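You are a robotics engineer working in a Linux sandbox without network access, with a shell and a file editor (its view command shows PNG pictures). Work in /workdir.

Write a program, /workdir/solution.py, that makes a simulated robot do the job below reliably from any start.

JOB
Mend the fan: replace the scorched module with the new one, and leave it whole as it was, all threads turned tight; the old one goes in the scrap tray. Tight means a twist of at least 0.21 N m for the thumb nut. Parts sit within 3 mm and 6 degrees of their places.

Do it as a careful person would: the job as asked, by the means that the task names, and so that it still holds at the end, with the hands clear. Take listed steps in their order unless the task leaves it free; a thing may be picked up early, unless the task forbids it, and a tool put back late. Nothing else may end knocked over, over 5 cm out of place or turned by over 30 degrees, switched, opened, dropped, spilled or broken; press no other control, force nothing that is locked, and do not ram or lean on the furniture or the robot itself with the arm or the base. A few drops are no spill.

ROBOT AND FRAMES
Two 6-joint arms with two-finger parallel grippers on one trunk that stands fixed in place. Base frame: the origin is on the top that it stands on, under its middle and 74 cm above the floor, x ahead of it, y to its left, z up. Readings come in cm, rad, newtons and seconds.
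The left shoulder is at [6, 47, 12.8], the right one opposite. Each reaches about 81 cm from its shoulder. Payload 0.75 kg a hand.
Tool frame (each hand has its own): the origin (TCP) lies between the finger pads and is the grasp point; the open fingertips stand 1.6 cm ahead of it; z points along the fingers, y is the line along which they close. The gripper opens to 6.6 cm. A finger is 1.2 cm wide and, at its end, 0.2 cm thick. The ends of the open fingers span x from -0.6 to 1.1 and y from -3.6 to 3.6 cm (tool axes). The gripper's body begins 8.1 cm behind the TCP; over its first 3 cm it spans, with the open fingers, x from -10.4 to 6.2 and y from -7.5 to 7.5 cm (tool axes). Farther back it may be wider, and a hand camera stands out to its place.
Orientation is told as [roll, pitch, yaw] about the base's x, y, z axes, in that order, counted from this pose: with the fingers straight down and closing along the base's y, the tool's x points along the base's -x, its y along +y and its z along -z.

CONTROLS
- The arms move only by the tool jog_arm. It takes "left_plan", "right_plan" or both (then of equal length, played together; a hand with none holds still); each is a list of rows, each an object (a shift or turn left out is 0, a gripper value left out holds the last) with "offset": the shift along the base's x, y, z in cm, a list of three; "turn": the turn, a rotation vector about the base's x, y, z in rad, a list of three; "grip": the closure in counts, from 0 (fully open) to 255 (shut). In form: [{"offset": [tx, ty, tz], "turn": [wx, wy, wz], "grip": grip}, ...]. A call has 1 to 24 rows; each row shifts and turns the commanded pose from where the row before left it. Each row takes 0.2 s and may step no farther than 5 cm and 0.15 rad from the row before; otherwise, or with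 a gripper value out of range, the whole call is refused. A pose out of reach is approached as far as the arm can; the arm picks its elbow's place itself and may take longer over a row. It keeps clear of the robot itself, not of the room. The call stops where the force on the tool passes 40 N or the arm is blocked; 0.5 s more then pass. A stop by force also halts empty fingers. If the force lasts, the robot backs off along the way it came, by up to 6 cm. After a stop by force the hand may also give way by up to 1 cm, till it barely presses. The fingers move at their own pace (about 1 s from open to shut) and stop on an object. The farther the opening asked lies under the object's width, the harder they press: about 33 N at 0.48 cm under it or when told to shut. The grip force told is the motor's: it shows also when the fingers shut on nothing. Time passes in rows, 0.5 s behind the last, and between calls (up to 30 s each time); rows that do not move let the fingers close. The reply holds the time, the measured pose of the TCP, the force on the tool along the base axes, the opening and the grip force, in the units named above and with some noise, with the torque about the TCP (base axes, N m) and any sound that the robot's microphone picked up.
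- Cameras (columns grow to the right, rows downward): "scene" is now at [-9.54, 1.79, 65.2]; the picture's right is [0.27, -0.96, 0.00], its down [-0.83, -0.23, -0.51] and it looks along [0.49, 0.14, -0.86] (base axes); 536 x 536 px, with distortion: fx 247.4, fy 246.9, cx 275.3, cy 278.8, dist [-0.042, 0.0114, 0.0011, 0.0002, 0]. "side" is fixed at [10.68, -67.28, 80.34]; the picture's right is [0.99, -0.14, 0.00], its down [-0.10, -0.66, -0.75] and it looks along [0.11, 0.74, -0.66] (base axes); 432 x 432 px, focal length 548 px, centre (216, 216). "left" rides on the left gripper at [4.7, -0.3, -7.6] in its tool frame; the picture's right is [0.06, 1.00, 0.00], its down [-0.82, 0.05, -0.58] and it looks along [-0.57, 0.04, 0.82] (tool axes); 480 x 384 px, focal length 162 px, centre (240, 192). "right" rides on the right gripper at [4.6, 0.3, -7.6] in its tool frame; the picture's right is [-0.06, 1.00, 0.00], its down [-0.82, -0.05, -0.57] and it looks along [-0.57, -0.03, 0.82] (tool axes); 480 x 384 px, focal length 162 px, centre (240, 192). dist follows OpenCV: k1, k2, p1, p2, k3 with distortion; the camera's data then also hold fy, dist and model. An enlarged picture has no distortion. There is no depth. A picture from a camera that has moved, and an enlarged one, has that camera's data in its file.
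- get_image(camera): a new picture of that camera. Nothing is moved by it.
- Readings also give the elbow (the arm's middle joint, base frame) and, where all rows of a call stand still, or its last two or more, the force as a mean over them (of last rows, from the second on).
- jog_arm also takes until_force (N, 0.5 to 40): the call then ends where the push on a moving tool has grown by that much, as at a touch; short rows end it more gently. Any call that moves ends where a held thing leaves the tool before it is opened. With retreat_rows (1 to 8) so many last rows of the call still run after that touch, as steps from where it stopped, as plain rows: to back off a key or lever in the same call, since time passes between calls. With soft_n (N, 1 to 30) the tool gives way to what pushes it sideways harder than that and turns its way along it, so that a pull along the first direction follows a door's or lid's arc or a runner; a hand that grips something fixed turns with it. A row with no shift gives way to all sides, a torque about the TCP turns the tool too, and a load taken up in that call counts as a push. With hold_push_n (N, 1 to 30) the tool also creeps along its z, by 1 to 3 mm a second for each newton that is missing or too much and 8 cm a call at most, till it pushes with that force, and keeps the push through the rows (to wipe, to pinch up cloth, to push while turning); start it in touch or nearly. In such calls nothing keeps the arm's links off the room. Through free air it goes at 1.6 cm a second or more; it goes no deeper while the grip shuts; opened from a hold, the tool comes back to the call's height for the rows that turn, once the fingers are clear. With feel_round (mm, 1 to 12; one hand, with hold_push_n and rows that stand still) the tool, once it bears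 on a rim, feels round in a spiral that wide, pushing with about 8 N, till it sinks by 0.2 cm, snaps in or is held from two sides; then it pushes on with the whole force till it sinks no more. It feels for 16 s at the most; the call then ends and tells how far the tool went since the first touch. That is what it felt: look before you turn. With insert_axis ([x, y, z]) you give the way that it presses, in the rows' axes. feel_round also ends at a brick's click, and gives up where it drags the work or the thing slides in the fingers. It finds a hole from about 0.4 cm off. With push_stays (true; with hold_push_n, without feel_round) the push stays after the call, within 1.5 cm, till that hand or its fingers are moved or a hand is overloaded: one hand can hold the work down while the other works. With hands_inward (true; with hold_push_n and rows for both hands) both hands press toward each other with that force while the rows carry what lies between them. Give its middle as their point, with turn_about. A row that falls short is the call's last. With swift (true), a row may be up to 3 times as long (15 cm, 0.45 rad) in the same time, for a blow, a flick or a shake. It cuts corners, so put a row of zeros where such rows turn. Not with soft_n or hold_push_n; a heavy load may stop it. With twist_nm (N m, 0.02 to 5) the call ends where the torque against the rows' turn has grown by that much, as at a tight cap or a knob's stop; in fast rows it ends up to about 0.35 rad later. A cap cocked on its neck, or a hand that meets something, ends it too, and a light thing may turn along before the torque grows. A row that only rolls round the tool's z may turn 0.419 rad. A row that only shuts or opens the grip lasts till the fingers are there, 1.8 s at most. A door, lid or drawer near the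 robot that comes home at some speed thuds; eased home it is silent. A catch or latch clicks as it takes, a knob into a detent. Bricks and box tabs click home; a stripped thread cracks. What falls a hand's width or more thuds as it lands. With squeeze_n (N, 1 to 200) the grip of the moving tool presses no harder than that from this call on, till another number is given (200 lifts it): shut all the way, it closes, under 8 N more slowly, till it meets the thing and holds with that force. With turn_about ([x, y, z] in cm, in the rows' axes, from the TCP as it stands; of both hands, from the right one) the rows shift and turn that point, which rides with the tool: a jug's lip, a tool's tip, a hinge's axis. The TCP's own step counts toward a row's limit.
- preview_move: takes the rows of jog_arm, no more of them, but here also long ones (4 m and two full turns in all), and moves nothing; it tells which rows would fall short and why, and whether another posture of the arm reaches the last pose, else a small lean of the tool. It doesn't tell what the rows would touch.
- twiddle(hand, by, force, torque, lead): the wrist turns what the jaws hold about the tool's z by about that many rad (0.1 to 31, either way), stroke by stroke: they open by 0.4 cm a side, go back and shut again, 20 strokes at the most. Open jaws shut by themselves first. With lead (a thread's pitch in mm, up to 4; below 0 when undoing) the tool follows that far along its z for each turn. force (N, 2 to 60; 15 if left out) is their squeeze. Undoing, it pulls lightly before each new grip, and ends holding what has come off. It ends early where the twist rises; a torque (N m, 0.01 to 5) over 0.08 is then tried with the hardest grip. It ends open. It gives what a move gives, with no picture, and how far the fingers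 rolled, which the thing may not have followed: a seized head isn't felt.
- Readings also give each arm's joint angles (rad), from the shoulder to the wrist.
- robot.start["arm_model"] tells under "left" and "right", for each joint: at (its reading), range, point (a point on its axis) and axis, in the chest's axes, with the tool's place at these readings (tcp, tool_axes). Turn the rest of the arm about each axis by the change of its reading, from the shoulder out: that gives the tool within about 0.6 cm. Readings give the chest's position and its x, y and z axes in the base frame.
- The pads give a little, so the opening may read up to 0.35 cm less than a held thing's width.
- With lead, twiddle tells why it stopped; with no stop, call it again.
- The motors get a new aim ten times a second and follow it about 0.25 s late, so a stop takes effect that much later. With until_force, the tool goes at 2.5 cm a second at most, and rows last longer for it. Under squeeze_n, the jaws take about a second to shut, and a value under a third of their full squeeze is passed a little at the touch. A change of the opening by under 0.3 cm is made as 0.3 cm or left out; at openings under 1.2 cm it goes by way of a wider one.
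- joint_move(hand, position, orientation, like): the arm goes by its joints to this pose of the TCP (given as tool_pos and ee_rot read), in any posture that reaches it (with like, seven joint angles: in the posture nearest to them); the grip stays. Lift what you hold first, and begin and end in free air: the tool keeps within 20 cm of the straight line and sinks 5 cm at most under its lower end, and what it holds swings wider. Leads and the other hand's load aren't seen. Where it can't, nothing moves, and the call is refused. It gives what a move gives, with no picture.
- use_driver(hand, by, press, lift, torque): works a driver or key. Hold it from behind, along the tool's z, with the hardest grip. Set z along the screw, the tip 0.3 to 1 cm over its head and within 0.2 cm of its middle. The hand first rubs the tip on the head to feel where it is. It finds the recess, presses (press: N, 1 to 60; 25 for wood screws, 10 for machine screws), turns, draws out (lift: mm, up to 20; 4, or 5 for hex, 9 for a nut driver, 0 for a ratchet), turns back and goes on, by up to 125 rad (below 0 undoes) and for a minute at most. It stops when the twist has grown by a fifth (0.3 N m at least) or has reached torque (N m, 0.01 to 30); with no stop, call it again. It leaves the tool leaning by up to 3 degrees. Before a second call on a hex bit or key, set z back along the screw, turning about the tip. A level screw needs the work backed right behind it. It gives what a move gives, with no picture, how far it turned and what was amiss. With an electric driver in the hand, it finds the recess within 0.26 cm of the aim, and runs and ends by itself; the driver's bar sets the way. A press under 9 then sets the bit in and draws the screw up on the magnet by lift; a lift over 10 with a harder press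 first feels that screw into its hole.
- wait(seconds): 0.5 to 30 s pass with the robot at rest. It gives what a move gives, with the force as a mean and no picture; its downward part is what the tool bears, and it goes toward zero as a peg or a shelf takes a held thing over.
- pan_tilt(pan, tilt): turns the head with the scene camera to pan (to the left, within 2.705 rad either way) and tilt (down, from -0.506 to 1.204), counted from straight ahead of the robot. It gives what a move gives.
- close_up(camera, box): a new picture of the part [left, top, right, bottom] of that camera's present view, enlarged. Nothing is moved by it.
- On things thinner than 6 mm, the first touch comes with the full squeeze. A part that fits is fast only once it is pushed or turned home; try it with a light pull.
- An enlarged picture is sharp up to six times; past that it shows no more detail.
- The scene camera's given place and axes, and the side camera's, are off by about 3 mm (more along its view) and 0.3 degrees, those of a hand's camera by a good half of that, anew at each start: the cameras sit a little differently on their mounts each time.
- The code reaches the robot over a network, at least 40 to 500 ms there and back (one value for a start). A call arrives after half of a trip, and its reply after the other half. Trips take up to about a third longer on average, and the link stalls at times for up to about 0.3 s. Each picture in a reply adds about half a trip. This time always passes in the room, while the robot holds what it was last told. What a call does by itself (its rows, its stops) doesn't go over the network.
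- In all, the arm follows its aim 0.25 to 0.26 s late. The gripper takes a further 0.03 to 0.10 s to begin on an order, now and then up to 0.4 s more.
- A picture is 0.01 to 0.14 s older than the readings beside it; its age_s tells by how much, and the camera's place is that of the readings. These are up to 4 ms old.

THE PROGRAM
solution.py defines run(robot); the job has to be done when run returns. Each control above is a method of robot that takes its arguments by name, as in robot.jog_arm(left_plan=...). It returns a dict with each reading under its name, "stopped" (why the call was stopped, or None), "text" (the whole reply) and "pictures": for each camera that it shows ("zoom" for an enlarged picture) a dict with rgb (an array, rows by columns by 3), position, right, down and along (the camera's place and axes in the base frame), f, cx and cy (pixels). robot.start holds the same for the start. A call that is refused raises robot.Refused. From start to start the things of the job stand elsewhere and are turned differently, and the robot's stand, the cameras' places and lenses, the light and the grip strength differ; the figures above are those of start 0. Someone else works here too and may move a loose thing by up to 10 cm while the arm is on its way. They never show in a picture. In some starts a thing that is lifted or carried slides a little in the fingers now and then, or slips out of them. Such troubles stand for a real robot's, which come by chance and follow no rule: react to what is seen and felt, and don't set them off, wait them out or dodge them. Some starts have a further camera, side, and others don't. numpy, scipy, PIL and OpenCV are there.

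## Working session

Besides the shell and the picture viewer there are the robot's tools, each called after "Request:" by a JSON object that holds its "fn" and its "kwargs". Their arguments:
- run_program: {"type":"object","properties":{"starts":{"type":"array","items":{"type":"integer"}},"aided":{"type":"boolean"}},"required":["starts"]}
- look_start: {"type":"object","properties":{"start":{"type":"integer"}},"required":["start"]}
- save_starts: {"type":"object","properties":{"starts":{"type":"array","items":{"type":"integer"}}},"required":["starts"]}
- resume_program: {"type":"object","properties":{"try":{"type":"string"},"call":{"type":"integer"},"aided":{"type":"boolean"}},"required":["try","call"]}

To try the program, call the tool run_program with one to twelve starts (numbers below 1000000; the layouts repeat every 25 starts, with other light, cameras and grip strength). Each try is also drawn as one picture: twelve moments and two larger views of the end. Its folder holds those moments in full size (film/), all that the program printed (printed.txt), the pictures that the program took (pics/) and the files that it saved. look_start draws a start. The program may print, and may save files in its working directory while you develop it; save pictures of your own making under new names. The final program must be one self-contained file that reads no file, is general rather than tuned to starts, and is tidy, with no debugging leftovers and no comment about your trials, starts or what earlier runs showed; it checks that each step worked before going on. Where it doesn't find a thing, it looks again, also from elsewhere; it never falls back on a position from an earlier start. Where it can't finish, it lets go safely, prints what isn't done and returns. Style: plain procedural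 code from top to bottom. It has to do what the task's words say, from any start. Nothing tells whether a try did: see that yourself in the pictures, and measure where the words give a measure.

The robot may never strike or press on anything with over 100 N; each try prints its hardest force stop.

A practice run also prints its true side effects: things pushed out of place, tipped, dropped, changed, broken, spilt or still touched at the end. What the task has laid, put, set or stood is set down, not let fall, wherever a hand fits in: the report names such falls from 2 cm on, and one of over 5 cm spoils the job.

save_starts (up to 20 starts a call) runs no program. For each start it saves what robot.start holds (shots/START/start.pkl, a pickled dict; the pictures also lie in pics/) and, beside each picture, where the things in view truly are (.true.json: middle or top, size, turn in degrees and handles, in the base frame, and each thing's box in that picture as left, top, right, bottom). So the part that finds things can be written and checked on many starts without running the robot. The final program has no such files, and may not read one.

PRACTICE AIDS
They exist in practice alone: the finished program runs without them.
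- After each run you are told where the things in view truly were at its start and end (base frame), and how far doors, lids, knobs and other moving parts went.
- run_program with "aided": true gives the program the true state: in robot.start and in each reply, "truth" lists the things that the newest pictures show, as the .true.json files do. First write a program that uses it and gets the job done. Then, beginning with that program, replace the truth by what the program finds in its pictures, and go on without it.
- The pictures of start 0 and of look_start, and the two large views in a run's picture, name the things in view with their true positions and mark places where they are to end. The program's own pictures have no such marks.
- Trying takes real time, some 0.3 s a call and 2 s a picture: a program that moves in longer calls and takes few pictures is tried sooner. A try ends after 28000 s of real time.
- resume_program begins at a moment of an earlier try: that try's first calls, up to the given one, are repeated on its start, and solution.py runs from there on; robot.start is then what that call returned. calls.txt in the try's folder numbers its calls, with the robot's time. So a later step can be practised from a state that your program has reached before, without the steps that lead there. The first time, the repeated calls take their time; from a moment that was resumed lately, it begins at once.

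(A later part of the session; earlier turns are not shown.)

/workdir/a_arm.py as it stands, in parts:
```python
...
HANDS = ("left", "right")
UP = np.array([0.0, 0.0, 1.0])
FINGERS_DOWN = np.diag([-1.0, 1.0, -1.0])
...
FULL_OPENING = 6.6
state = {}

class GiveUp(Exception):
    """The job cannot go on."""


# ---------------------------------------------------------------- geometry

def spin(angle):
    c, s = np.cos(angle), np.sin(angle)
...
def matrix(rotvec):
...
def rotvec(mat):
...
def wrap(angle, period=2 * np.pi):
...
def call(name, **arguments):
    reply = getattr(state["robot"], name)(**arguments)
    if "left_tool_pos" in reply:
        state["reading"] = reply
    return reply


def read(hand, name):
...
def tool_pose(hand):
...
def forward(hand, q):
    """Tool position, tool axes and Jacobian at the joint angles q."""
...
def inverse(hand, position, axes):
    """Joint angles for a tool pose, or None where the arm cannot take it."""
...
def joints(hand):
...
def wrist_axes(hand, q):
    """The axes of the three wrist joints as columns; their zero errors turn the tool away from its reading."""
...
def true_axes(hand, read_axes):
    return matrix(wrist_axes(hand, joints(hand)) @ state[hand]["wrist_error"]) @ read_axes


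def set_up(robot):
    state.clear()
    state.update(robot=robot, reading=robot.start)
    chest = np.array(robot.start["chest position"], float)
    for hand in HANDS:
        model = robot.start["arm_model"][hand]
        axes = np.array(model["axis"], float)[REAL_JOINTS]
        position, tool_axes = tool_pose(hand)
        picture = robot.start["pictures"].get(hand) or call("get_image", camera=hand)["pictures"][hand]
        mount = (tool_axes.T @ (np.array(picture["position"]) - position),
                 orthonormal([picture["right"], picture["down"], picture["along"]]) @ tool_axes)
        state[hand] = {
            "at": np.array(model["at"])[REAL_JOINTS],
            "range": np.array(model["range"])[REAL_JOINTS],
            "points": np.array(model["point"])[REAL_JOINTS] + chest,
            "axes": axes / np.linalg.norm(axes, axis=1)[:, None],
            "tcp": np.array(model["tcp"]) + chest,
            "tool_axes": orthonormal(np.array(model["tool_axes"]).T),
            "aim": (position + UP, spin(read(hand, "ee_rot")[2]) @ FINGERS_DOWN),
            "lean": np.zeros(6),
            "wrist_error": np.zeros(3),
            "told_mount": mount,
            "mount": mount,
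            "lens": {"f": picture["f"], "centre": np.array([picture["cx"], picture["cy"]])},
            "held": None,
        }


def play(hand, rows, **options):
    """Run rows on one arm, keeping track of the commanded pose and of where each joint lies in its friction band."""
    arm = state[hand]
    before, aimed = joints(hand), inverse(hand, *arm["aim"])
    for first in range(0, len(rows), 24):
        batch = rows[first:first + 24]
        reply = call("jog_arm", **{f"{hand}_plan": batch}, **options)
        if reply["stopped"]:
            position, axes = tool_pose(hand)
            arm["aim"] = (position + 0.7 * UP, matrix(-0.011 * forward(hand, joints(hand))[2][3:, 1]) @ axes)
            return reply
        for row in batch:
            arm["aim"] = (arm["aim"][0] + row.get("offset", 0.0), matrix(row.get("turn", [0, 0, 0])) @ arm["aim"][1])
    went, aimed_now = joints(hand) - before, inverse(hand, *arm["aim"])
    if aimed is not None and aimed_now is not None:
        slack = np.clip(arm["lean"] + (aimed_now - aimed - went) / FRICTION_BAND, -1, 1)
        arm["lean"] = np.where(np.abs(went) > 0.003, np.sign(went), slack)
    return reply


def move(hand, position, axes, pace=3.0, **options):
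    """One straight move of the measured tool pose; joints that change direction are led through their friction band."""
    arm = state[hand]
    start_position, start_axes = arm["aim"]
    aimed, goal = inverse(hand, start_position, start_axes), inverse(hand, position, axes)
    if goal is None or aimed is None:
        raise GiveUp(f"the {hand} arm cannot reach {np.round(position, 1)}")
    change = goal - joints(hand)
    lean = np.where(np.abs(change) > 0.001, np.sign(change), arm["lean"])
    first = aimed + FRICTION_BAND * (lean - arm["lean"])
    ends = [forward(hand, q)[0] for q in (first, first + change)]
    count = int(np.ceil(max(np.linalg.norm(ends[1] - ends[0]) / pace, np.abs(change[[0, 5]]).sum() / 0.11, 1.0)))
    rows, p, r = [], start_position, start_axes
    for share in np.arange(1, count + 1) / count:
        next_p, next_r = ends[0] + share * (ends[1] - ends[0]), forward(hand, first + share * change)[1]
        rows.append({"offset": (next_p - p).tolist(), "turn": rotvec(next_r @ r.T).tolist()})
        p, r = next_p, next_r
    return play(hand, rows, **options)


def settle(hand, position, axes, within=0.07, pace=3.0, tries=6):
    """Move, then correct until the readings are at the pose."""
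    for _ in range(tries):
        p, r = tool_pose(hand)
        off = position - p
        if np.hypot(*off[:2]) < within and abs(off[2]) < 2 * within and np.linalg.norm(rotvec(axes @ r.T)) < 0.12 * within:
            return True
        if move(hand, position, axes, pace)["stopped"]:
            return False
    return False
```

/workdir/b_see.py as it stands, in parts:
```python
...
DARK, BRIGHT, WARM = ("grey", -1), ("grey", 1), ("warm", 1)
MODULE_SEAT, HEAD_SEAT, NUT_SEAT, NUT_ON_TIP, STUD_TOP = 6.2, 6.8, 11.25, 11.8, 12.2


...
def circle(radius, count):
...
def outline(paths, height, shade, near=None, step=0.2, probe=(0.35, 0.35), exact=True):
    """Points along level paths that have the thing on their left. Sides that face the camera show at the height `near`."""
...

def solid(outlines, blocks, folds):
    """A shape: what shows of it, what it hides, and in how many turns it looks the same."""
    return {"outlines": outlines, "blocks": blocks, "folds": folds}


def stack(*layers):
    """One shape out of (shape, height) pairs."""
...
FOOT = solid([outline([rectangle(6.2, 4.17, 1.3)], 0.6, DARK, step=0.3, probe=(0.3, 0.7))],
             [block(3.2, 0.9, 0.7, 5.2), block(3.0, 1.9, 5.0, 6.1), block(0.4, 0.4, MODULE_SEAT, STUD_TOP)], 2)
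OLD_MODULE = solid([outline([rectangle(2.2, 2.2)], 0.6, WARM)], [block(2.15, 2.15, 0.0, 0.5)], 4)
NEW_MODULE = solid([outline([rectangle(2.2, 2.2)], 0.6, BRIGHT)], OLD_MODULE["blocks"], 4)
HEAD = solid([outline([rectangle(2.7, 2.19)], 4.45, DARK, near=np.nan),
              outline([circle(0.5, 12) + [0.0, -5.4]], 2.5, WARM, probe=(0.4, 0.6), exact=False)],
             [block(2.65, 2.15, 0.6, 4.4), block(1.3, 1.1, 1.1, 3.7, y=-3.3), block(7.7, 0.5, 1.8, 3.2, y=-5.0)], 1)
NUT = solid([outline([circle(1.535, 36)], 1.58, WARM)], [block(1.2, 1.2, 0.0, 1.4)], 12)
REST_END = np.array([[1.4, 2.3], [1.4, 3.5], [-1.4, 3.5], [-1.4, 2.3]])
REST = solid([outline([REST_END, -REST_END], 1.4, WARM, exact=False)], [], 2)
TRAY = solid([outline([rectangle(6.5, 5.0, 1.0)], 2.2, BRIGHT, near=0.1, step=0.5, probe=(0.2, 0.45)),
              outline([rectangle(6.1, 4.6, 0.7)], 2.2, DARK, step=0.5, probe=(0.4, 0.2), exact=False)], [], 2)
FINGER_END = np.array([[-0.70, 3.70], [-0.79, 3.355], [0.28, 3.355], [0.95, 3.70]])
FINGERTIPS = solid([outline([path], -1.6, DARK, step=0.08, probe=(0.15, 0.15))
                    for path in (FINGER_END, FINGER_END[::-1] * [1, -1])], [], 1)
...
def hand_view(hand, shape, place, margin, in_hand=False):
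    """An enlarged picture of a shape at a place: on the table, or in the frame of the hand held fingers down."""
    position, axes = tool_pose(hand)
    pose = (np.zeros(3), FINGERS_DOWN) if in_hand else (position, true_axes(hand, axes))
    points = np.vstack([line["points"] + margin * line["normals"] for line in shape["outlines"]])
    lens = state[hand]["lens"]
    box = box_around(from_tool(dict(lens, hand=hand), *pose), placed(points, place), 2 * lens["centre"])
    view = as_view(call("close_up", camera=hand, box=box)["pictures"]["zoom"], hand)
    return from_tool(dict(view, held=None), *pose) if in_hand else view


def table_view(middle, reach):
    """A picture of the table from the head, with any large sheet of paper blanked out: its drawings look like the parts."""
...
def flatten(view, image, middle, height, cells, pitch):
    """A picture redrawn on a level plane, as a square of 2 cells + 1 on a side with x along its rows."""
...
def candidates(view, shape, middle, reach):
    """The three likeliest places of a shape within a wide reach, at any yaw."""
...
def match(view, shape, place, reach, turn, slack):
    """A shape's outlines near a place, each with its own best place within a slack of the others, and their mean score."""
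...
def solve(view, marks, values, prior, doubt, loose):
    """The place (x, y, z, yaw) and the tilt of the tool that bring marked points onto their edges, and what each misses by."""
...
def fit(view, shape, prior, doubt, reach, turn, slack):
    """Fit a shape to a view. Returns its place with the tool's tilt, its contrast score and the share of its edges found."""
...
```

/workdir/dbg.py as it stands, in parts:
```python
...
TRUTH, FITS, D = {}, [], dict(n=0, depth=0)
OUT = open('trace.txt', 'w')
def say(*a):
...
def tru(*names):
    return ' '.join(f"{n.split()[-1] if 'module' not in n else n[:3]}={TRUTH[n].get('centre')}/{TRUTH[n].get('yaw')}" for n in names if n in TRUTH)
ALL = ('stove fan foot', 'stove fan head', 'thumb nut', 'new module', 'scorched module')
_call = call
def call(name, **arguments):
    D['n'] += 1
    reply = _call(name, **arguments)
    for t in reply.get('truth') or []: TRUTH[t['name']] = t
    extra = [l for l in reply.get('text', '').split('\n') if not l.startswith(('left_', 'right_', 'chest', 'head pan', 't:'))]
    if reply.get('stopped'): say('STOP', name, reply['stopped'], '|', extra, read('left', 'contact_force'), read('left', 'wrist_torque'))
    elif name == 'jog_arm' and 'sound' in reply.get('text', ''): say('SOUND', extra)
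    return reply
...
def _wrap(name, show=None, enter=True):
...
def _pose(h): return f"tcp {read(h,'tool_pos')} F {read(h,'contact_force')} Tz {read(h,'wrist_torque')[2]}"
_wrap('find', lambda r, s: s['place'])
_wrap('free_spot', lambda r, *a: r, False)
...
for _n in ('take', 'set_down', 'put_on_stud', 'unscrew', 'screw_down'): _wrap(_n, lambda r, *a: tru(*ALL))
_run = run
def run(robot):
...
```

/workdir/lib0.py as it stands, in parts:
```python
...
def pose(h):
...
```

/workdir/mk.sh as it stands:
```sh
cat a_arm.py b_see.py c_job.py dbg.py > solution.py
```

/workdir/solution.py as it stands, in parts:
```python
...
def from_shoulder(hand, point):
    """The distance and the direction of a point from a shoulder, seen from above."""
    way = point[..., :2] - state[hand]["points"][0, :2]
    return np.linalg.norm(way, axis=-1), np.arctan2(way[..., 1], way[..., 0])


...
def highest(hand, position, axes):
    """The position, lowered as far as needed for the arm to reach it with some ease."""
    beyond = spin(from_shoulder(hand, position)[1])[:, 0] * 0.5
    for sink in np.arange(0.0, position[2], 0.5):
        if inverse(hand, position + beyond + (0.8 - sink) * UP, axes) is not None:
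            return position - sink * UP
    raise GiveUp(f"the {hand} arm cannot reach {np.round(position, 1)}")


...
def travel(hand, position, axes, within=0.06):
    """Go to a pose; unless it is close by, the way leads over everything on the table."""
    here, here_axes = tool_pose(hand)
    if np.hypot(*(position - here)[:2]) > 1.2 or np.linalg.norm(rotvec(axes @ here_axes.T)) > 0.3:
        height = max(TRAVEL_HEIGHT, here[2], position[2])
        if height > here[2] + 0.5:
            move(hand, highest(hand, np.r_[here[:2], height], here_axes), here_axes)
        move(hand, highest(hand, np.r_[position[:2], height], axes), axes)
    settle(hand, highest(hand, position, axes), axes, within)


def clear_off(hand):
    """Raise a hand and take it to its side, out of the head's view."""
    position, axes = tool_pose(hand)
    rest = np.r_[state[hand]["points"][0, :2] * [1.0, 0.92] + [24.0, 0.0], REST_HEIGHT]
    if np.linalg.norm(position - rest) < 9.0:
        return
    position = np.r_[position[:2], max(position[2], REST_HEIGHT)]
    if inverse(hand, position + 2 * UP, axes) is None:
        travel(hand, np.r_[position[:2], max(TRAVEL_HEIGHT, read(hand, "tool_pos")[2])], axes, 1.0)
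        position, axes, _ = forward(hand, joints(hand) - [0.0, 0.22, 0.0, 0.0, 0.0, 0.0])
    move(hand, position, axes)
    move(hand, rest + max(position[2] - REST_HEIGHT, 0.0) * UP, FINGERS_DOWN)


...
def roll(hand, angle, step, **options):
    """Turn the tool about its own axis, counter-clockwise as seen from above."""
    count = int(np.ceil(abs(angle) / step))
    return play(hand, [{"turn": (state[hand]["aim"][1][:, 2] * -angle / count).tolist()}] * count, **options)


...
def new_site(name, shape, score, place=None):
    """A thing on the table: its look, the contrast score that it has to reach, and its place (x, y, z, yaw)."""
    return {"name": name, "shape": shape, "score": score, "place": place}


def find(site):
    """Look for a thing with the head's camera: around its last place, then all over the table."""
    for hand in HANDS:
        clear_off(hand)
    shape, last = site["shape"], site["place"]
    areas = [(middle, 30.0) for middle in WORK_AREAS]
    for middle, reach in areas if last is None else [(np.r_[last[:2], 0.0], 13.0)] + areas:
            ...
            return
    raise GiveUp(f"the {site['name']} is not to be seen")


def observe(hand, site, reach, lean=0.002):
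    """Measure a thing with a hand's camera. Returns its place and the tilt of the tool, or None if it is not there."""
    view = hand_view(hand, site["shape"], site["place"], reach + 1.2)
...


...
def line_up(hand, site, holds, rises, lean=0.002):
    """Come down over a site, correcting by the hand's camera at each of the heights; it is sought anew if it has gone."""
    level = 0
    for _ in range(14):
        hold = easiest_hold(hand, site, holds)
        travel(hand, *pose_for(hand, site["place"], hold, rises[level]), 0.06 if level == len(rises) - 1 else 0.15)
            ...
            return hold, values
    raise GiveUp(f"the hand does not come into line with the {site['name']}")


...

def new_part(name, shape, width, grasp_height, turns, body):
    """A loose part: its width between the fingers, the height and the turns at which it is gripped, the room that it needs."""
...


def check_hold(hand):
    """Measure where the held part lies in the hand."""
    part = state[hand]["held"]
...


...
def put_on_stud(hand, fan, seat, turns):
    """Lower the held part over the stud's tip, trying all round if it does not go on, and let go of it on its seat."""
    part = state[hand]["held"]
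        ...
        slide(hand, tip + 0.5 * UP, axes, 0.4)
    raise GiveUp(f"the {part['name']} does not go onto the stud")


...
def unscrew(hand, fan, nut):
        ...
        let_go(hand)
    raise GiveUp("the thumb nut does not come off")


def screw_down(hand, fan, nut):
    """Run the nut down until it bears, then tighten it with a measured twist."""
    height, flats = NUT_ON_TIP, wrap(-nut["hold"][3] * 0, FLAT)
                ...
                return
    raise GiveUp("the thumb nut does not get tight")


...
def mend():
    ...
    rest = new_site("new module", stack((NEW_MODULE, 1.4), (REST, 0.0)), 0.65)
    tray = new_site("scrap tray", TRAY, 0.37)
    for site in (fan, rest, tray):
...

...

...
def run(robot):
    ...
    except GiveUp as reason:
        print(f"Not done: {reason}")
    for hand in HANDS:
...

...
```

```bash
cd /workdir && cp c_job.py old/c_job_v2.py && python - <<'E'
s=open('a_arm.py').read()
s=s.replace('''class GiveUp(Exception):
    """The job cannot go on."""
''','''class GiveUp(Exception):
    """The job cannot go on."""


class Mishap(GiveUp):
    """A step has gone wrong, but may be tried again."""
''')
s=s.replace('''    reply = getattr(state["robot"], name)(**arguments)
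''','''    try:
        reply = getattr(state["robot"], name)(**arguments)
    except state["robot"].Refused as reason:
        raise Mishap(f"{name} was refused: {reason}")
''')
s=s.replace('''            "held": None,
''','''            "held": None,
            "calibrated": False,
''')
s=s.replace('''def play(hand, rows, **options):''','''def grips(hand, part):
    return abs(read(hand, "grip_width") - part["width"]) < 0.45


def play(hand, rows, **options):''')
s=s.replace('''@ axes)
            return reply
        for row''','''@ axes)
            if "twist_nm" not in options:
                raise Mishap(reply["stopped"])
            return True
        for row''')
s=s.replace('''np.sign(went), slack)
    return reply
''','''np.sign(went), slack)
    if arm["held"] and not grips(hand, arm["held"]):
        raise Mishap(f"the {arm['held']['name']} has slipped")
    return False
''')
s=s.replace('''    """Run rows on one arm, keeping track of the commanded pose and of where each joint lies in its friction band."""''','''    """Run rows on one arm, keeping track of the commanded pose and of where each joint lies in its friction band.

    Returns whether a twist that was asked for has ended the rows.
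    """''')
s=s.replace("def move(hand, position, axes, pace=3.0, **options):","def move(hand, position, axes, pace=2.0):")
s=s.replace("    return play(hand, rows, **options)\n\n\ndef settle","    play(hand, rows)\n\n\ndef settle")
a=s.index('def settle')
s=s[:a]+'''def settle(hand, position, axes, within=0.06):
    """Move gently, then correct until the readings are at the pose."""
    for _ in range(6):
        p, r = tool_pose(hand)
        off = position - p
        if np.hypot(*off[:2]) < within and abs(off[2]) < 2 * within and np.linalg.norm(rotvec(axes @ r.T)) < 0.12 * within:
            return
        move(hand, position, axes, 1.0)
'''
open('a_arm.py','w').write(s)
s=open('b_see.py').read()
s=s.replace("REST_END = np.array([[1.4, 2.3], [1.4, 3.5], [-1.4, 3.5], [-1.4, 2.3]])","REST_END = np.array([[2.3, -1.4], [3.5, -1.4], [3.5, 1.4], [2.3, 1.4]])")
s=s.replace("MODULE_SEAT, HEAD_SEAT, NUT_SEAT, NUT_ON_TIP, STUD_TOP = 6.2, 6.8, 11.25, 11.8, 12.2","MODULE_SEAT, HEAD_SEAT, NUT_SEAT, NUT_ON_TIP, STUD_TOP = 6.2, 6.8, 11.25, 11.8, 12.2\nREST_TOP, TRAY_FLOOR, FINGER_LENGTH = 1.4, 0.4, 1.6")
s=s.replace("outline([REST_END, -REST_END], 1.4,","outline([REST_END, -REST_END], REST_TOP,")
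s=s.replace("outline([path], -1.6, DARK","outline([path], -FINGER_LENGTH, DARK")
open('b_see.py','w').write(s)
E
cat > c_job.py <<'E'


# ---------------------------------------------------------------- moving about

TRAVEL_HEIGHT, REST_HEIGHT = 18.5, 31.0
ROLL_LIMIT = 2.9
EASY_REACH, LOW_REACH = 51.0, 56.0
STIFFNESS = 23.0


def from_shoulder(hand, point):
    """The distance and the direction of a point from a shoulder, seen from above."""
    way = point[..., :2] - state[hand]["points"][0, :2]
    return np.linalg.norm(way, axis=-1), np.arctan2(way[..., 1], way[..., 0])


def highest(hand, position, axes):
    """The position, lowered as far as needed for the arm to reach it with some ease."""
    beyond = spin(from_shoulder(hand, position)[1])[:, 0] * 0.5
    for sink in np.arange(0.0, max(position[2] - 14.5, 0.1), 0.5):
        if inverse(hand, position + beyond + (0.8 - sink) * UP, axes) is not None:
            return position - sink * UP
    raise Mishap(f"the {hand} arm cannot reach {np.round(position, 1)}")


def pose_for(hand, place, height, turn):
    """The pose that brings the held part, or else the grasp point, to a height over a place and a turn against it."""
    hold = state[hand]["held"]["hold"] if state[hand]["held"] else np.zeros(6)
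    yaw = spin(place[3] + turn - hold[3])
    position = place[:3] + height * UP - yaw @ hold[:3]
    wanted = axes = yaw @ matrix([*hold[4:], 0.0]) @ FINGERS_DOWN
    for _ in range(3):
        q = inverse(hand, highest(hand, position, axes) + spin(from_shoulder(hand, position)[1])[:, 0] * 0.5 + 0.8 * UP, axes)
        axes = matrix(-wrist_axes(hand, q) @ state[hand]["wrist_error"]) @ wanted
    return position, axes


def travel(hand, position, axes, within=0.06):
    """Go to a pose; unless it is close by, the way leads over everything on the table."""
    here, here_axes = tool_pose(hand)
    if np.hypot(*(position - here)[:2]) > 1.2 or np.linalg.norm(rotvec(axes @ here_axes.T)) > 0.3:
        height = max(TRAVEL_HEIGHT, here[2], position[2])
        if height > here[2] + 0.5:
            move(hand, highest(hand, np.r_[here[:2], height], here_axes), here_axes)
        move(hand, highest(hand, np.r_[position[:2], height], axes), axes)
    settle(hand, highest(hand, position, axes), axes, within)


def clear_off(hand):
    """Raise a hand and take it to its side, out of the head's view."""
    position, axes = tool_pose(hand)
    rest = np.r_[state[hand]["points"][0, :2] * [1.0, 0.92] + [24.0, 0.0], REST_HEIGHT]
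    if np.linalg.norm(position - rest) < 9.0:
        return
    position = np.r_[position[:2], max(position[2], REST_HEIGHT)]
    if inverse(hand, position + 2 * UP, axes) is None:
        travel(hand, np.r_[position[:2], max(TRAVEL_HEIGHT, read(hand, "tool_pos")[2])], axes, 1.0)
        position, axes, _ = forward(hand, joints(hand) - [0.0, 0.22, 0.0, 0.0, 0.0, 0.0])
    move(hand, position, axes)
    move(hand, rest + max(position[2] - REST_HEIGHT, 0.0) * UP, FINGERS_DOWN, 3.0)


def ease(hand, lift):
    """Take back a part of the command that the arm, being held up, has not followed."""
    lean = state[hand]["lean"]
    play(hand, [{"offset": [0.0, 0.0, float(lift)]}])
    state[hand]["lean"] = lean


def lower(hand, position, axes, step, patience=2):
    """Go straight down to a pose in small steps, until something is in the way. Returns the height still missing."""
    missed = []
    for _ in range(60):
        z = read(hand, "tool_pos")[2]
        way = min(z - position[2], step)
        if way < 0.1 or len(missed) == patience:
            break
        move(hand, np.r_[position[:2], z - way], axes)
        short = read(hand, "tool_pos")[2] - z + way
        missed = missed + [short] if short / way > 0.6 else []
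    if missed:
        ease(hand, sum(missed))
    return read(hand, "tool_pos")[2] - position[2]


def lift(hand, position, axes, step):
    """Go straight up to a pose in small steps."""
    for _ in range(30):
        z = read(hand, "tool_pos")[2]
        if z > position[2] - 0.1:
            return
        move(hand, np.r_[position[:2], min(z + step, position[2])], axes)
    raise Mishap("the hand is held down")


def set_grip(hand, opening):
    play(hand, [{"grip": int(255 * (1 - min(opening / FULL_OPENING, 1)))}])


def roll(hand, angle, step, **options):
    """Turn the tool about its own axis, counter-clockwise as seen from above."""
    count = int(abs(angle) / step) + 1
    return play(hand, [{"turn": (state[hand]["aim"][1][:, 2] * -angle / count).tolist()}] * count, **options)


# ---------------------------------------------------------------- finding things

WORK_AREAS = np.array([[18.0, 17.0, 0.0], [22.0, -15.0, 0.0], [35.0, 30.0, 0.0], [5.0, 30.0, 0.0]])


def new_site(name, shape, score, place=None):
    """A thing on the table: its look, the contrast score that it has to reach, and its place (x, y, z, yaw)."""
    return {"name": name, "shape": shape, "score": score, "place": place}


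def find(site):
    """Look for a thing with the head's camera: around its last place, then all over the table."""
    for hand in HANDS:
        clear_off(hand)
    shape, last = site["shape"], site["place"]
    areas = [(middle, 30.0) for middle in WORK_AREAS]
    for middle, reach in areas if last is None else [(np.r_[last[:2], 0.0], 13.0)] + areas:
        view = table_view(middle, max(reach, 24.0) + 4.0)
        _, places, score = max((match(view, shape, place, 0.6, 0.1, 0.0) for place in candidates(view, shape, middle, reach)),
                               key=lambda found: found[2])
        if score > site["score"]:
            site["place"] = places[0]
            if last is not None:
                site["place"][3] = last[3] + wrap(places[0][3] - last[3], 2 * np.pi / shape["folds"])
            return
    raise GiveUp(f"the {site['name']} is not to be seen")


def observe(hand, site, reach, lean=0.002):
    """Measure a thing with a hand's camera. Returns its place and the tilt of the tool, or None if it is not there."""
    view = hand_view(hand, site["shape"], site["place"], reach + 1.2)
    values, score, share = fit(view, site["shape"], np.r_[site["place"], 0.0, 0.0], np.array([5.0, 5.0, 0.5, 0.3, lean, lean]),
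                               reach, 0.1 + 0.06 * reach, 0.4 + 7 * lean)
    return values if score > site["score"] + 0.1 and share > 0.45 else None


def check_hold(hand):
    """Measure where the held part lies in the hand."""
    part = state[hand]["held"]
    view = hand_view(hand, part["shape"], part["hold"], 1.0, in_hand=True)
    values, score, share = fit(view, part["shape"], part["hold"], np.array([0.5, 0.1, 0.5, 0.03, 0.003, 0.05]), 0.8, 0.0, 0.13)
    if share > 0.45:
        part["hold"] = values


def easiest_turn(hand, site, turns):
    """Of several turns over a site, the one that keeps the wrist in its range and its bulky side off the stud and the post."""
    held = state[hand]["held"]
    yaws = site["place"][3] + np.array(turns) - (held["hold"][3] if held else 0.0)
    twists = np.abs(wrap(yaws - from_shoulder(hand, site["place"])[1]))
    bulks = site["place"][:2] + 4.0 * np.c_[np.cos(yaws), np.sin(yaws)]
    tall = [np.zeros(2)] + ([] if site is state["fan"] else [state["fan"]["place"][:2]])
    crowding = sum(np.maximum(9.5 - np.linalg.norm(bulks - point, axis=1), 0.0) for point in tall)
    return turns[np.argmin(100 * (twists > ROLL_LIMIT) + twists + crowding)]


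def line_up(hand, site, heights, turns, lean=0.002, level=0):
    """Come down over a site, correcting by the hand's camera at each of the heights; it is sought anew if it has gone.

    Returns the turn chosen and the tilt of the tool as it was last seen.
    """
    turn = easiest_turn(hand, site, turns)
    for _ in range(10):
        travel(hand, *pose_for(hand, site["place"], heights[level], turn), 0.06 if level == len(heights) - 1 else 0.15)
        if state[hand]["held"]:
            check_hold(hand)
        values = observe(hand, site, 1.0 if level else 3.0, lean)
        shift = np.inf if values is None else np.hypot(*(values[:2] - site["place"][:2]))
        if values is not None:
            site["place"] = values[:4]
        elif level == 0:
            find(site)
        if shift > 0.7:
            level, turn = 0, easiest_turn(hand, site, turns)
        elif level < len(heights) - 1:
            level += 1
        else:
            return turn, values[4:]
    raise Mishap(f"the hand does not come into line with the {site['name']}")


def free_spot(part, hands):
    """A place on the bare table with room for a part, within the reach of these hands."""
    for hand in HANDS:
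        clear_off(hand)
    fan, pitch, cells = state["fan"]["place"], 0.5, 80
    middle = np.r_[fan[:2] + np.mean([state[hand]["points"][0, :2] for hand in hands], axis=0), 0.0] / 2
    view = table_view(middle, cells * pitch)
    grey, warm = (flatten(view, view[channel], middle, 0.0, cells, pitch) for channel in ("grey", "warm"))
    bare = ((np.hypot(*np.gradient(grey)) + np.hypot(*np.gradient(warm)) < 0.06)
            & (np.abs(grey - np.nanmedian(grey)) < 0.6) & (np.abs(warm - np.nanmedian(warm)) < 0.1))
    room, headroom = (distance_transform_edt(np.pad(mask, 1))[1:-1, 1:-1] * pitch for mask in (bare, np.isfinite(grey)))
    spots = middle[:2] + np.dstack(np.meshgrid(*[np.arange(-cells, cells + 1) * pitch] * 2))
    to_fan, direction = np.linalg.norm(spots - fan[:2], axis=2), from_shoulder(hands[0], spots)[1]
    margins = [headroom - 9, to_fan - 7 - part["span"], np.linalg.norm(spots, axis=2) - 10 - part["span"], spots[..., 0] + 5]
    for hand in hands:
        margins += [from_shoulder(hand, spots)[0] - 21, LOW_REACH - 2 - from_shoulder(hand, spots)[0]]
    rows, columns = np.indices(room.shape)
    for x, y, radius in part["room"]:
        shift = (x + 1j * y) * np.exp(1j * direction) / pitch
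        margins.append(map_coordinates(room, [rows + shift.imag, columns + shift.real], order=1) - radius)
    margin = np.min(margins, axis=0)
    best = np.unravel_index(np.argmax(np.minimum(margin, 2.5) - 0.03 * to_fan), margin.shape)
    if margin[best] < -1.0:
        raise GiveUp(f"there is no room on the table for the {part['name']}")
    return np.r_[spots[best], 0.0, direction[best]]


# ---------------------------------------------------------------- calibration

def calibrate(hand, site):
    """Find how the camera sits on the hand, from the fingertips, and how the hand leans, from a thing that stands level."""
    arm = state[hand]
    height = max(line["points"][:, 2].max() for line in site["shape"]["outlines"]) / 2 + 10.5
    set_grip(hand, FULL_OPENING)
    for twist in (0.0, 0.7, -0.7, 1.4, -1.4, 2.1):
        turn = from_shoulder(hand, site["place"])[1] + twist - site["place"][3]
        travel(hand, *pose_for(hand, site["place"], 20.0, turn), 0.5)
        view = dict(hand_view(hand, FINGERTIPS, np.zeros(4), 0.9, in_hand=True), hand=None)
        values, _, share = fit(view, FINGERTIPS, np.zeros(6), np.array([0.3, 0.3, 0.3, 0.01, 1.0, 1.0]), 0.7, 0.0, 0.13)
        if share > 0.85:
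            arm["mount"] = (arm["mount"][0] - FINGERS_DOWN @ values[:3], arm["mount"][1])
            break
    _, tilt = line_up(hand, site, [height + 3.0], [0.0, np.pi], lean=0.1)
    arm["wrist_error"] += np.linalg.solve(wrist_axes(hand, joints(hand)), [*tilt, 0.0])
    for _ in range(3):
        rolls, readings = [], []
        for quarter in (0.0, np.pi / 2, np.pi):
            turn, tilt = line_up(hand, site, [height], quarter + np.array([0.0, -0.5, 0.5]), lean=0.02)
            rolls.append([1.0, np.exp(1j * (site["place"][3] + turn))])
            readings.append([complex(*site["place"][:2]), complex(*tilt)])
        (steady, turning), rest = np.linalg.lstsq(rolls, readings, rcond=None)[:2]
        if rest[0] < 0.15 ** 2 and rest[1] < 0.012 ** 2 and abs(turning[0]) < 0.3:
            arm["wrist_error"] += np.linalg.solve(wrist_axes(hand, joints(hand)), [steady[1].real, steady[1].imag, 0.0])
            skew = FINGERS_DOWN @ matrix([turning[1].real, turning[1].imag, 0.0]) @ FINGERS_DOWN
            arm["mount"] = (skew @ arm["mount"][0] - FINGERS_DOWN @ [turning[0].real, turning[0].imag, 0.0], arm["mount"][1] @ skew.T)
            break
    arm["calibrated"] = True


def hand_for(site):
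    """The hand nearest to the fan does all that it can reach."""
    near, far = sorted(HANDS, key=lambda hand: from_shoulder(hand, state["fan"]["place"])[0] - 3 * state[hand]["calibrated"])
    reach = from_shoulder(near, site["place"])[0]
    return near if site is state["fan"] or reach < max(LOW_REACH, from_shoulder(far, site["place"])[0]) else far


# ---------------------------------------------------------------- handling parts

def new_part(name, shape, stud_seat, width, grasp_height, grip_turns, span, room):
    """A loose part: its height on the stud, how it is gripped, how far it juts out and the discs (x, y, radius) that it covers."""
    return {"name": name, "shape": shape, "stud_seat": stud_seat, "width": width, "grasp_height": grasp_height,
            "grip_turns": np.array(grip_turns), "span": span, "room": room, "site": None, "seat": 0.0}


def record(part, site, seat):
    """Note at which site and height a part lies, and what the fan looks like then."""
    part.update(site=site, seat=seat)
    layers = sorted(((each["shape"], each["seat"]) for each in state["parts"] if each["site"] is state["fan"]), key=lambda layer: layer[1])
    state["fan"]["shape"] = stack((FOOT, 0.0), *(layers[1:] if len(layers) > 1 else layers))


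def grasp(hand, part, height):
    """Shut the fingers on a part whose underside lies this far below the grasp point."""
    set_grip(hand, 0.0)
    if not grips(hand, part):
        raise Mishap(f"the fingers have missed the {part['name']}")
    part["hold"] = np.array([0.0, 0.0, -height, 0.0, 0.0, 0.0])
    state[hand]["held"] = part


def let_go(hand):
    part, state[hand]["held"] = state[hand]["held"], None
    set_grip(hand, part["width"] + 1.6)


def take(hand, part):
    """Grip a part where it lies and raise it straight up, clear of the stud if it is on it."""
    site, seat, fan = part["site"], part["seat"], state["fan"]
    folds, turns = part["shape"]["folds"], part["grip_turns"]
    set_grip(hand, part["width"] + 1.8)
    height = max(seat + part["grasp_height"], FINGER_LENGTH + 0.4)
    turn, _ = line_up(hand, site, height + np.array([7.0, 2.6, 0.0]), turns if folds > 1 else [easiest_turn(hand, fan, turns)], 0.01)
    position, axes = pose_for(hand, site["place"], height, turn)
    settle(hand, position, axes)
    if height > seat + part["grasp_height"]:
        lower(hand, position - 1.0 * UP, axes, 0.2)
        height = FINGER_LENGTH
    grasp(hand, part, height - seat)
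    part["hold"][3] = wrap(-turn, 2 * np.pi / folds)
    record(part, None, 0.0)
    lift(hand, position + (STUD_TOP - seat + 0.8 if site is fan else 1.5) * UP, axes, 0.5)


def lies_at(hand, part, place):
    """Whether the hand's camera sees a part at this place."""
    values = observe(hand, new_site(part["name"], part["shape"], 0.4, place), 1.0)
    return values is not None and np.hypot(*(values - place)[:2]) < 0.8 and abs(values[2] - place[2]) < 0.45


def set_down(hand, place):
    """Lower the held part at a place until it rests there, let go and see that it lies there."""
    part = state[hand]["held"]
    site = new_site(part["name"], part["shape"], 0.55, place)
    turn = easiest_turn(hand, site, np.linspace(0, 2 * np.pi, part["shape"]["folds"], endpoint=False) if part["shape"]["folds"] % 4 else [0.0, np.pi])
    travel(hand, *pose_for(hand, place, 3.0, turn), 0.2)
    check_hold(hand)
    position, axes = pose_for(hand, place, 0.0, turn)
    lower(hand, position + 1.0 * UP, axes, 0.6)
    if not -1.4 < lower(hand, position - 1.2 * UP, axes, 0.25) - 1.2 < 1.3:
        raise Mishap(f"something is in the way of the {part['name']}")
    let_go(hand)
    site["place"] = np.r_[place[:2], read(hand, "tool_pos")[2] - max(-part["hold"][2], FINGER_LENGTH), place[3]]
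    record(part, site, 0.0)
    lift(hand, position + 3.5 * UP, axes, 1.2)
    if not lies_at(hand, part, site["place"]):
        find(site)


def put_on_stud(hand):
    """Lower the held part over the stud's tip, trying all round if it does not go on, and let go of it on its seat."""
    part, fan = state[hand]["held"], state["fan"]
    depth = STUD_TOP - part["stud_seat"]
    turns = [0.0] if part["shape"]["folds"] == 1 else part["grip_turns"]
    for count, aside in enumerate(np.vstack([[0.0, 0.0], circle(0.17, 6)[1:], circle(0.34, 11)[1:]])):
        turn, _ = line_up(hand, fan, STUD_TOP + np.array([2.0, 0.6]), turns, level=min(count, 1))
        turns = [turn]
        tip, axes = pose_for(hand, fan["place"] + [*aside, 0.0, 0.0], STUD_TOP, turn)
        settle(hand, tip + 0.6 * UP, axes, 0.04)
        if lower(hand, tip - min(depth, 0.8) * UP, axes, 0.2) < min(depth, 0.8) / 2 + 0.05:
            lower(hand, tip - (depth - 1.6) * UP, axes, 0.4)
            if lower(hand, tip - (depth + 0.5) * UP, axes, 0.2) < 0.85:
                break
        lift(hand, tip + 0.6 * UP, axes, 0.4)
    else:
        raise GiveUp(f"the {part['name']} does not go onto the stud")
    let_go(hand)
    record(part, fan, part["stud_seat"])
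    lift(hand, read(hand, "tool_pos") + 2.6 * UP, axes, 0.9)
    if not lies_at(hand, part, fan["place"] + [0.0, 0.0, part["seat"], 0.0]):
        record(part, None, 0.0)
        raise Mishap(f"the {part['name']} does not sit on the stud")


def recover(hand, part):
    """After a mishap: raise the hand and, if the part has left it, find out where the part is."""
    fan = state["fan"]
    if state[hand]["held"] and (part["site"] or not grips(hand, part)):
        state[hand]["held"] = None
    if not state[hand]["held"]:
        set_grip(hand, part["width"] + 1.8)
    position, axes = tool_pose(hand)
    lift(hand, highest(hand, np.r_[position[:2], TRAVEL_HEIGHT], axes), axes, 0.8)
    if state[hand]["held"] or part["site"]:
        return
    if np.hypot(*(position - fan["place"][:3])[:2]) < 2.0 and lies_at(hand, part, fan["place"] + [0.0, 0.0, part["stud_seat"], 0.0]):
        record(part, fan, part["stud_seat"])
        return
    site = new_site(part["name"], part["shape"], 0.55, np.r_[position[:2], 0.0, 0.0])
    find(site)
    record(part, site, 0.0)


# ---------------------------------------------------------------- the thumb nut

STROKE = 5.4
PITCH = 0.1
TIGHT_TWIST = 0.3


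def grip_nut(hand, nut, twist):
    """Shut the fingers on the nut where it sits on the stud, with the wrist twisted so far from the middle of its range."""
    fan, height = state["fan"], nut["seat"] + nut["grasp_height"]
    before = fan["place"].copy()
    set_grip(hand, nut["width"] + 1.4)
    near = np.linalg.norm(before[:3] + height * UP - read(hand, "tool_pos")) < 1.0
    if near:
        roll(hand, twist - joints(hand)[5], 0.41)
    for _ in range(3):
        yaw = fan["place"][3]
        turn = from_shoulder(hand, fan["place"])[1] + twist - yaw
        line_up(hand, fan, [height + 3.0, height], [turn], 0.01, int(near))
        if abs(fan["place"][3] - yaw) < 0.15:
            break
    settle(hand, *pose_for(hand, fan["place"], height, turn), 0.04)
    if near:
        fan["strayed"] += fan["place"] - before
    grasp(hand, nut, nut["grasp_height"])


def turn_nut(hand, nut, angle, step, force, **options):
    """Turn the gripped nut while pressing the fan onto the table. Returns whether the twist has ended the turn."""
    start, pressed = joints(hand)[5], 0.0
    for _ in range(3):
        missing = min((force - read(hand, "contact_force")[2]) / STIFFNESS, 0.6)
        if missing > 0.08:
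            ease(hand, -missing)
            pressed += missing
    stopped = roll(hand, angle, step, **options)
    if not stopped:
        ease(hand, (read(hand, "contact_force")[2] - 2.0) / STIFFNESS)
    record(nut, nut["site"], np.clip(nut["seat"] + PITCH * (joints(hand)[5] - start) / (2 * np.pi), NUT_SEAT, NUT_ON_TIP))
    return stopped


def unscrew(hand, nut):
    """Undo the nut until it can be raised without the fan coming along."""
    fan = state["fan"]
    for _ in range(16):
        grip_nut(hand, nut, -STROKE / 2)
        turn_nut(hand, nut, STROKE, 0.1 if nut["seat"] == NUT_SEAT else 0.3, 20.0 if nut["seat"] == NUT_SEAT else 12.0)
        if nut["seat"] == NUT_ON_TIP:
            position, axes = tool_pose(hand)
            record(nut, None, 0.0)
            lift(hand, position + 1.2 * UP, axes, 0.4)
            values = observe(hand, fan, 1.0)
            if values is not None and values[2] < fan["place"][2] + 0.5:
                return
            record(nut, fan, NUT_ON_TIP)
            lower(hand, position, axes, 0.3)
        let_go(hand)
    raise GiveUp("the thumb nut does not come off")


def screw_down(hand, nut):
    """Run the nut down until it bears, then tighten it with a measured twist."""
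    for _ in range(16):
        grip_nut(hand, nut, STROKE / 2)
        bears = turn_nut(hand, nut, -STROKE, 0.11, 12.0, twist_nm=0.1)
        let_go(hand)
        if bears:
            grip_nut(hand, nut, 0.3)
            tight = turn_nut(hand, nut, -0.7, 0.025, 22.0, twist_nm=TIGHT_TWIST)
            let_go(hand)
            if tight:
                return
    raise GiveUp("the thumb nut does not get tight")


def shift_fan(hand, nut, change):
    """Carry the whole fan a little way by its tight nut, just off the table."""
    fan, height = state["fan"], nut["seat"]
    grip_nut(hand, nut, -wrap(change[3]) / 2)
    position, axes = tool_pose(hand)
    lift(hand, position + 0.8 * UP, axes, 0.4)
    turn = from_shoulder(hand, fan["place"])[1] - wrap(change[3]) / 2 - fan["place"][3]
    fan["place"] = fan["place"] + change * [1, 1, 0, 1]
    fan["strayed"] += change
    position, axes = pose_for(hand, fan["place"], height, turn)
    settle(hand, position + 0.8 * UP, axes, 0.2)
    lower(hand, position - 0.6 * UP, axes, 0.25)
    let_go(hand)


# ---------------------------------------------------------------- the job

def bring(part, goal):
    """Bring a part onto the fan's stud, into the tray or, with no goal, onto the table; the other hand may have to pass it on."""
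    fan, spot = state["fan"], None
    for _ in range(6):
        receiver = hand_for(goal or fan)
        hand = next((hand for hand in HANDS if state[hand]["held"]), None) or hand_for(part["site"])
        try:
            if goal is None or hand != receiver:
                spot = free_spot(part, sorted({hand, receiver}, key=hand.__ne__))
            if not state[hand]["calibrated"]:
                calibrate(hand, part["site"])
            if part["site"] is fan and part["shape"] is NUT:
                unscrew(hand, part)
            elif part["site"]:
                take(hand, part)
            if goal is None or hand != receiver:
                set_down(hand, spot)
                clear_off(hand) if hand != receiver else None
            elif goal is fan:
                put_on_stud(hand)
            else:
                turn, _ = line_up(hand, goal, [12.0], [np.pi / 2, -np.pi / 2])
                set_down(hand, goal["place"] + [0.0, 0.0, TRAY_FLOOR + 0.3, turn])
            if hand == receiver:
                return
        except Mishap as reason:
            print(f"Trying again: {reason}")
            recover(hand, part)
    raise GiveUp(f"the {part['name']} could not be put in its place")


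def mend():
    disc, blades = [(0.0, 0.0, 4.5)], [(x, -5.0, 2.8) for x in (-6.5, -3.0, 0.0, 3.0, 6.5)]
    nut = new_part("thumb nut", NUT, NUT_ON_TIP, 2.95, 2.1, np.arange(4) * np.pi / 2, 7.0, disc)
    head = new_part("fan head", HEAD, HEAD_SEAT, 5.35, 4.0, [np.pi / 2, -np.pi / 2], 9.0, [(0.0, 0.0, 5.5)] + blades)
    old = new_part("scorched module", OLD_MODULE, MODULE_SEAT, 4.35, 1.25, [0.0, np.pi], 4.0, disc)
    new = new_part("new module", NEW_MODULE, MODULE_SEAT, 4.35, 1.25, [0.0, np.pi], 4.0, disc)
    fan = dict(new_site("fan", FOOT, 0.62), strayed=np.zeros(4))
    rest = new_site("new module", stack((NEW_MODULE, REST_TOP), (REST, 0.0)), 0.65)
    tray = new_site("scrap tray", TRAY, 0.37)
    state.update(fan=fan, parts=[nut, head, old, new])
    for part, site, seat in ((old, fan, MODULE_SEAT), (head, fan, HEAD_SEAT), (nut, fan, NUT_SEAT), (new, rest, REST_TOP)):
        record(part, site, seat)
    for site in (fan, rest, tray):
        find(site)
    hand = hand_for(fan)
    calibrate(hand, fan)
    reach, direction = from_shoulder(hand, fan["place"])
    if reach > EASY_REACH + 1.0:
        shift_fan(hand, nut, np.r_[-min(reach - EASY_REACH, 4.0) * spin(direction)[:, 0], 0.0])
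    for part, goal in ((nut, None), (head, None), (old, tray), (new, fan), (head, fan), (nut, fan)):
        bring(part, goal)
    screw_down(hand, nut)
    if np.hypot(*fan["strayed"][:2]) > 2.0 or abs(wrap(fan["strayed"][3])) > 0.2:
        shift_fan(hand, nut, -fan["strayed"])
    line_up(hand, fan, [TRAVEL_HEIGHT], [joints(hand)[5] + from_shoulder(hand, fan["place"])[1] - fan["place"][3]], 0.01)


def run(robot):
    set_up(robot)
    try:
        mend()
    except GiveUp as reason:
        print(f"Not done: {reason}")
    for hand in HANDS:
        clear_off(hand)
E
python - <<'E'
s=open('/workdir/dbg.py').read()
a=s.index("_wrap('find'"); b=s.index("_run = run")
s=s[:a]+'''_wrap('find', lambda r, s: f"{s['name']} {s['place']}", False)
_wrap('free_spot', lambda r, *a: r, False)
_wrap('calibrate', lambda r, h, f: f"wrist {np.degrees(state[h]['wrist_error'])} mount {10*(state[h]['mount'][0]-state[h]['told_mount'][0])} {np.degrees(rotvec(state[h]['mount'][1].T@state[h]['told_mount'][1]))}")
_wrap('lower', lambda r, h, p, *a: f"left {r:.2f} side {10*(read(h,'tool_pos')-p)[:2]} " + _pose(h), False)
_wrap('lift', lambda r, h, p, *a: f"side {10*(read(h,'tool_pos')-p)[:2]} " + _pose(h), False)
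_wrap('grasp', lambda r, h, p, *a: f"{p['name']} w {read(h,'grip_width')} " + _pose(h) + ' ' + tru('stove fan foot', 'thumb nut'), False)
_wrap('turn_nut', lambda r, h, n, *a: f"{r} q6 {joints(h)[5]:.2f} seat {n['seat']:.2f} " + _pose(h), False)
_wrap('lies_at', lambda r, *a: r, False)
_wrap('recover', lambda r, *a: tru(*ALL))
for _n in ('take', 'set_down', 'put_on_stud', 'unscrew', 'screw_down', 'shift_fan'): _wrap(_n, lambda r, *a: tru(*ALL))
def print(*a, _p=print, **k):
    _p(*a, **k)
    if not k: say('PRINT', *a)
'''+s[b:]
s=s.replace("    extra = [l","""    if 'left_tool_pos' in reply:
        h = 'right' if 'right_plan' in arguments else 'left'
        rows = arguments.get(h + '_plan', [])
        LOG.write(f"{D['n']} {reply['t']} {name} {len(rows)} d {np.sum([r.get('offset', [0,0,0]) for r in rows], axis=0)} p {read(h,'tool_pos')} q6 {read(h,'joint angles')[6]} F {read(h,'contact_force')} Tz {read(h,'wrist_torque')[2]} w {read(h,'grip_width')}\\n"); LOG.flush()
    extra = [l""")
s=s.replace("OUT = open('trace.txt', 'w')","OUT = open('trace.txt', 'w'); LOG = open('moves.txt', 'w')")
s=s.replace("""reply['stopped'], '|', extra, read('left', 'contact_force'), read('left', 'wrist_torque'))""","""reply['stopped'][:150])""")
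open('/workdir/dbg.py','w').write(s)
E
sh mk.sh && python -c "import solution" ; rm -f trace.txt moves.txt; python -m pyflakes solution.py 2>/dev/null | head
```

```text
(no output)
```

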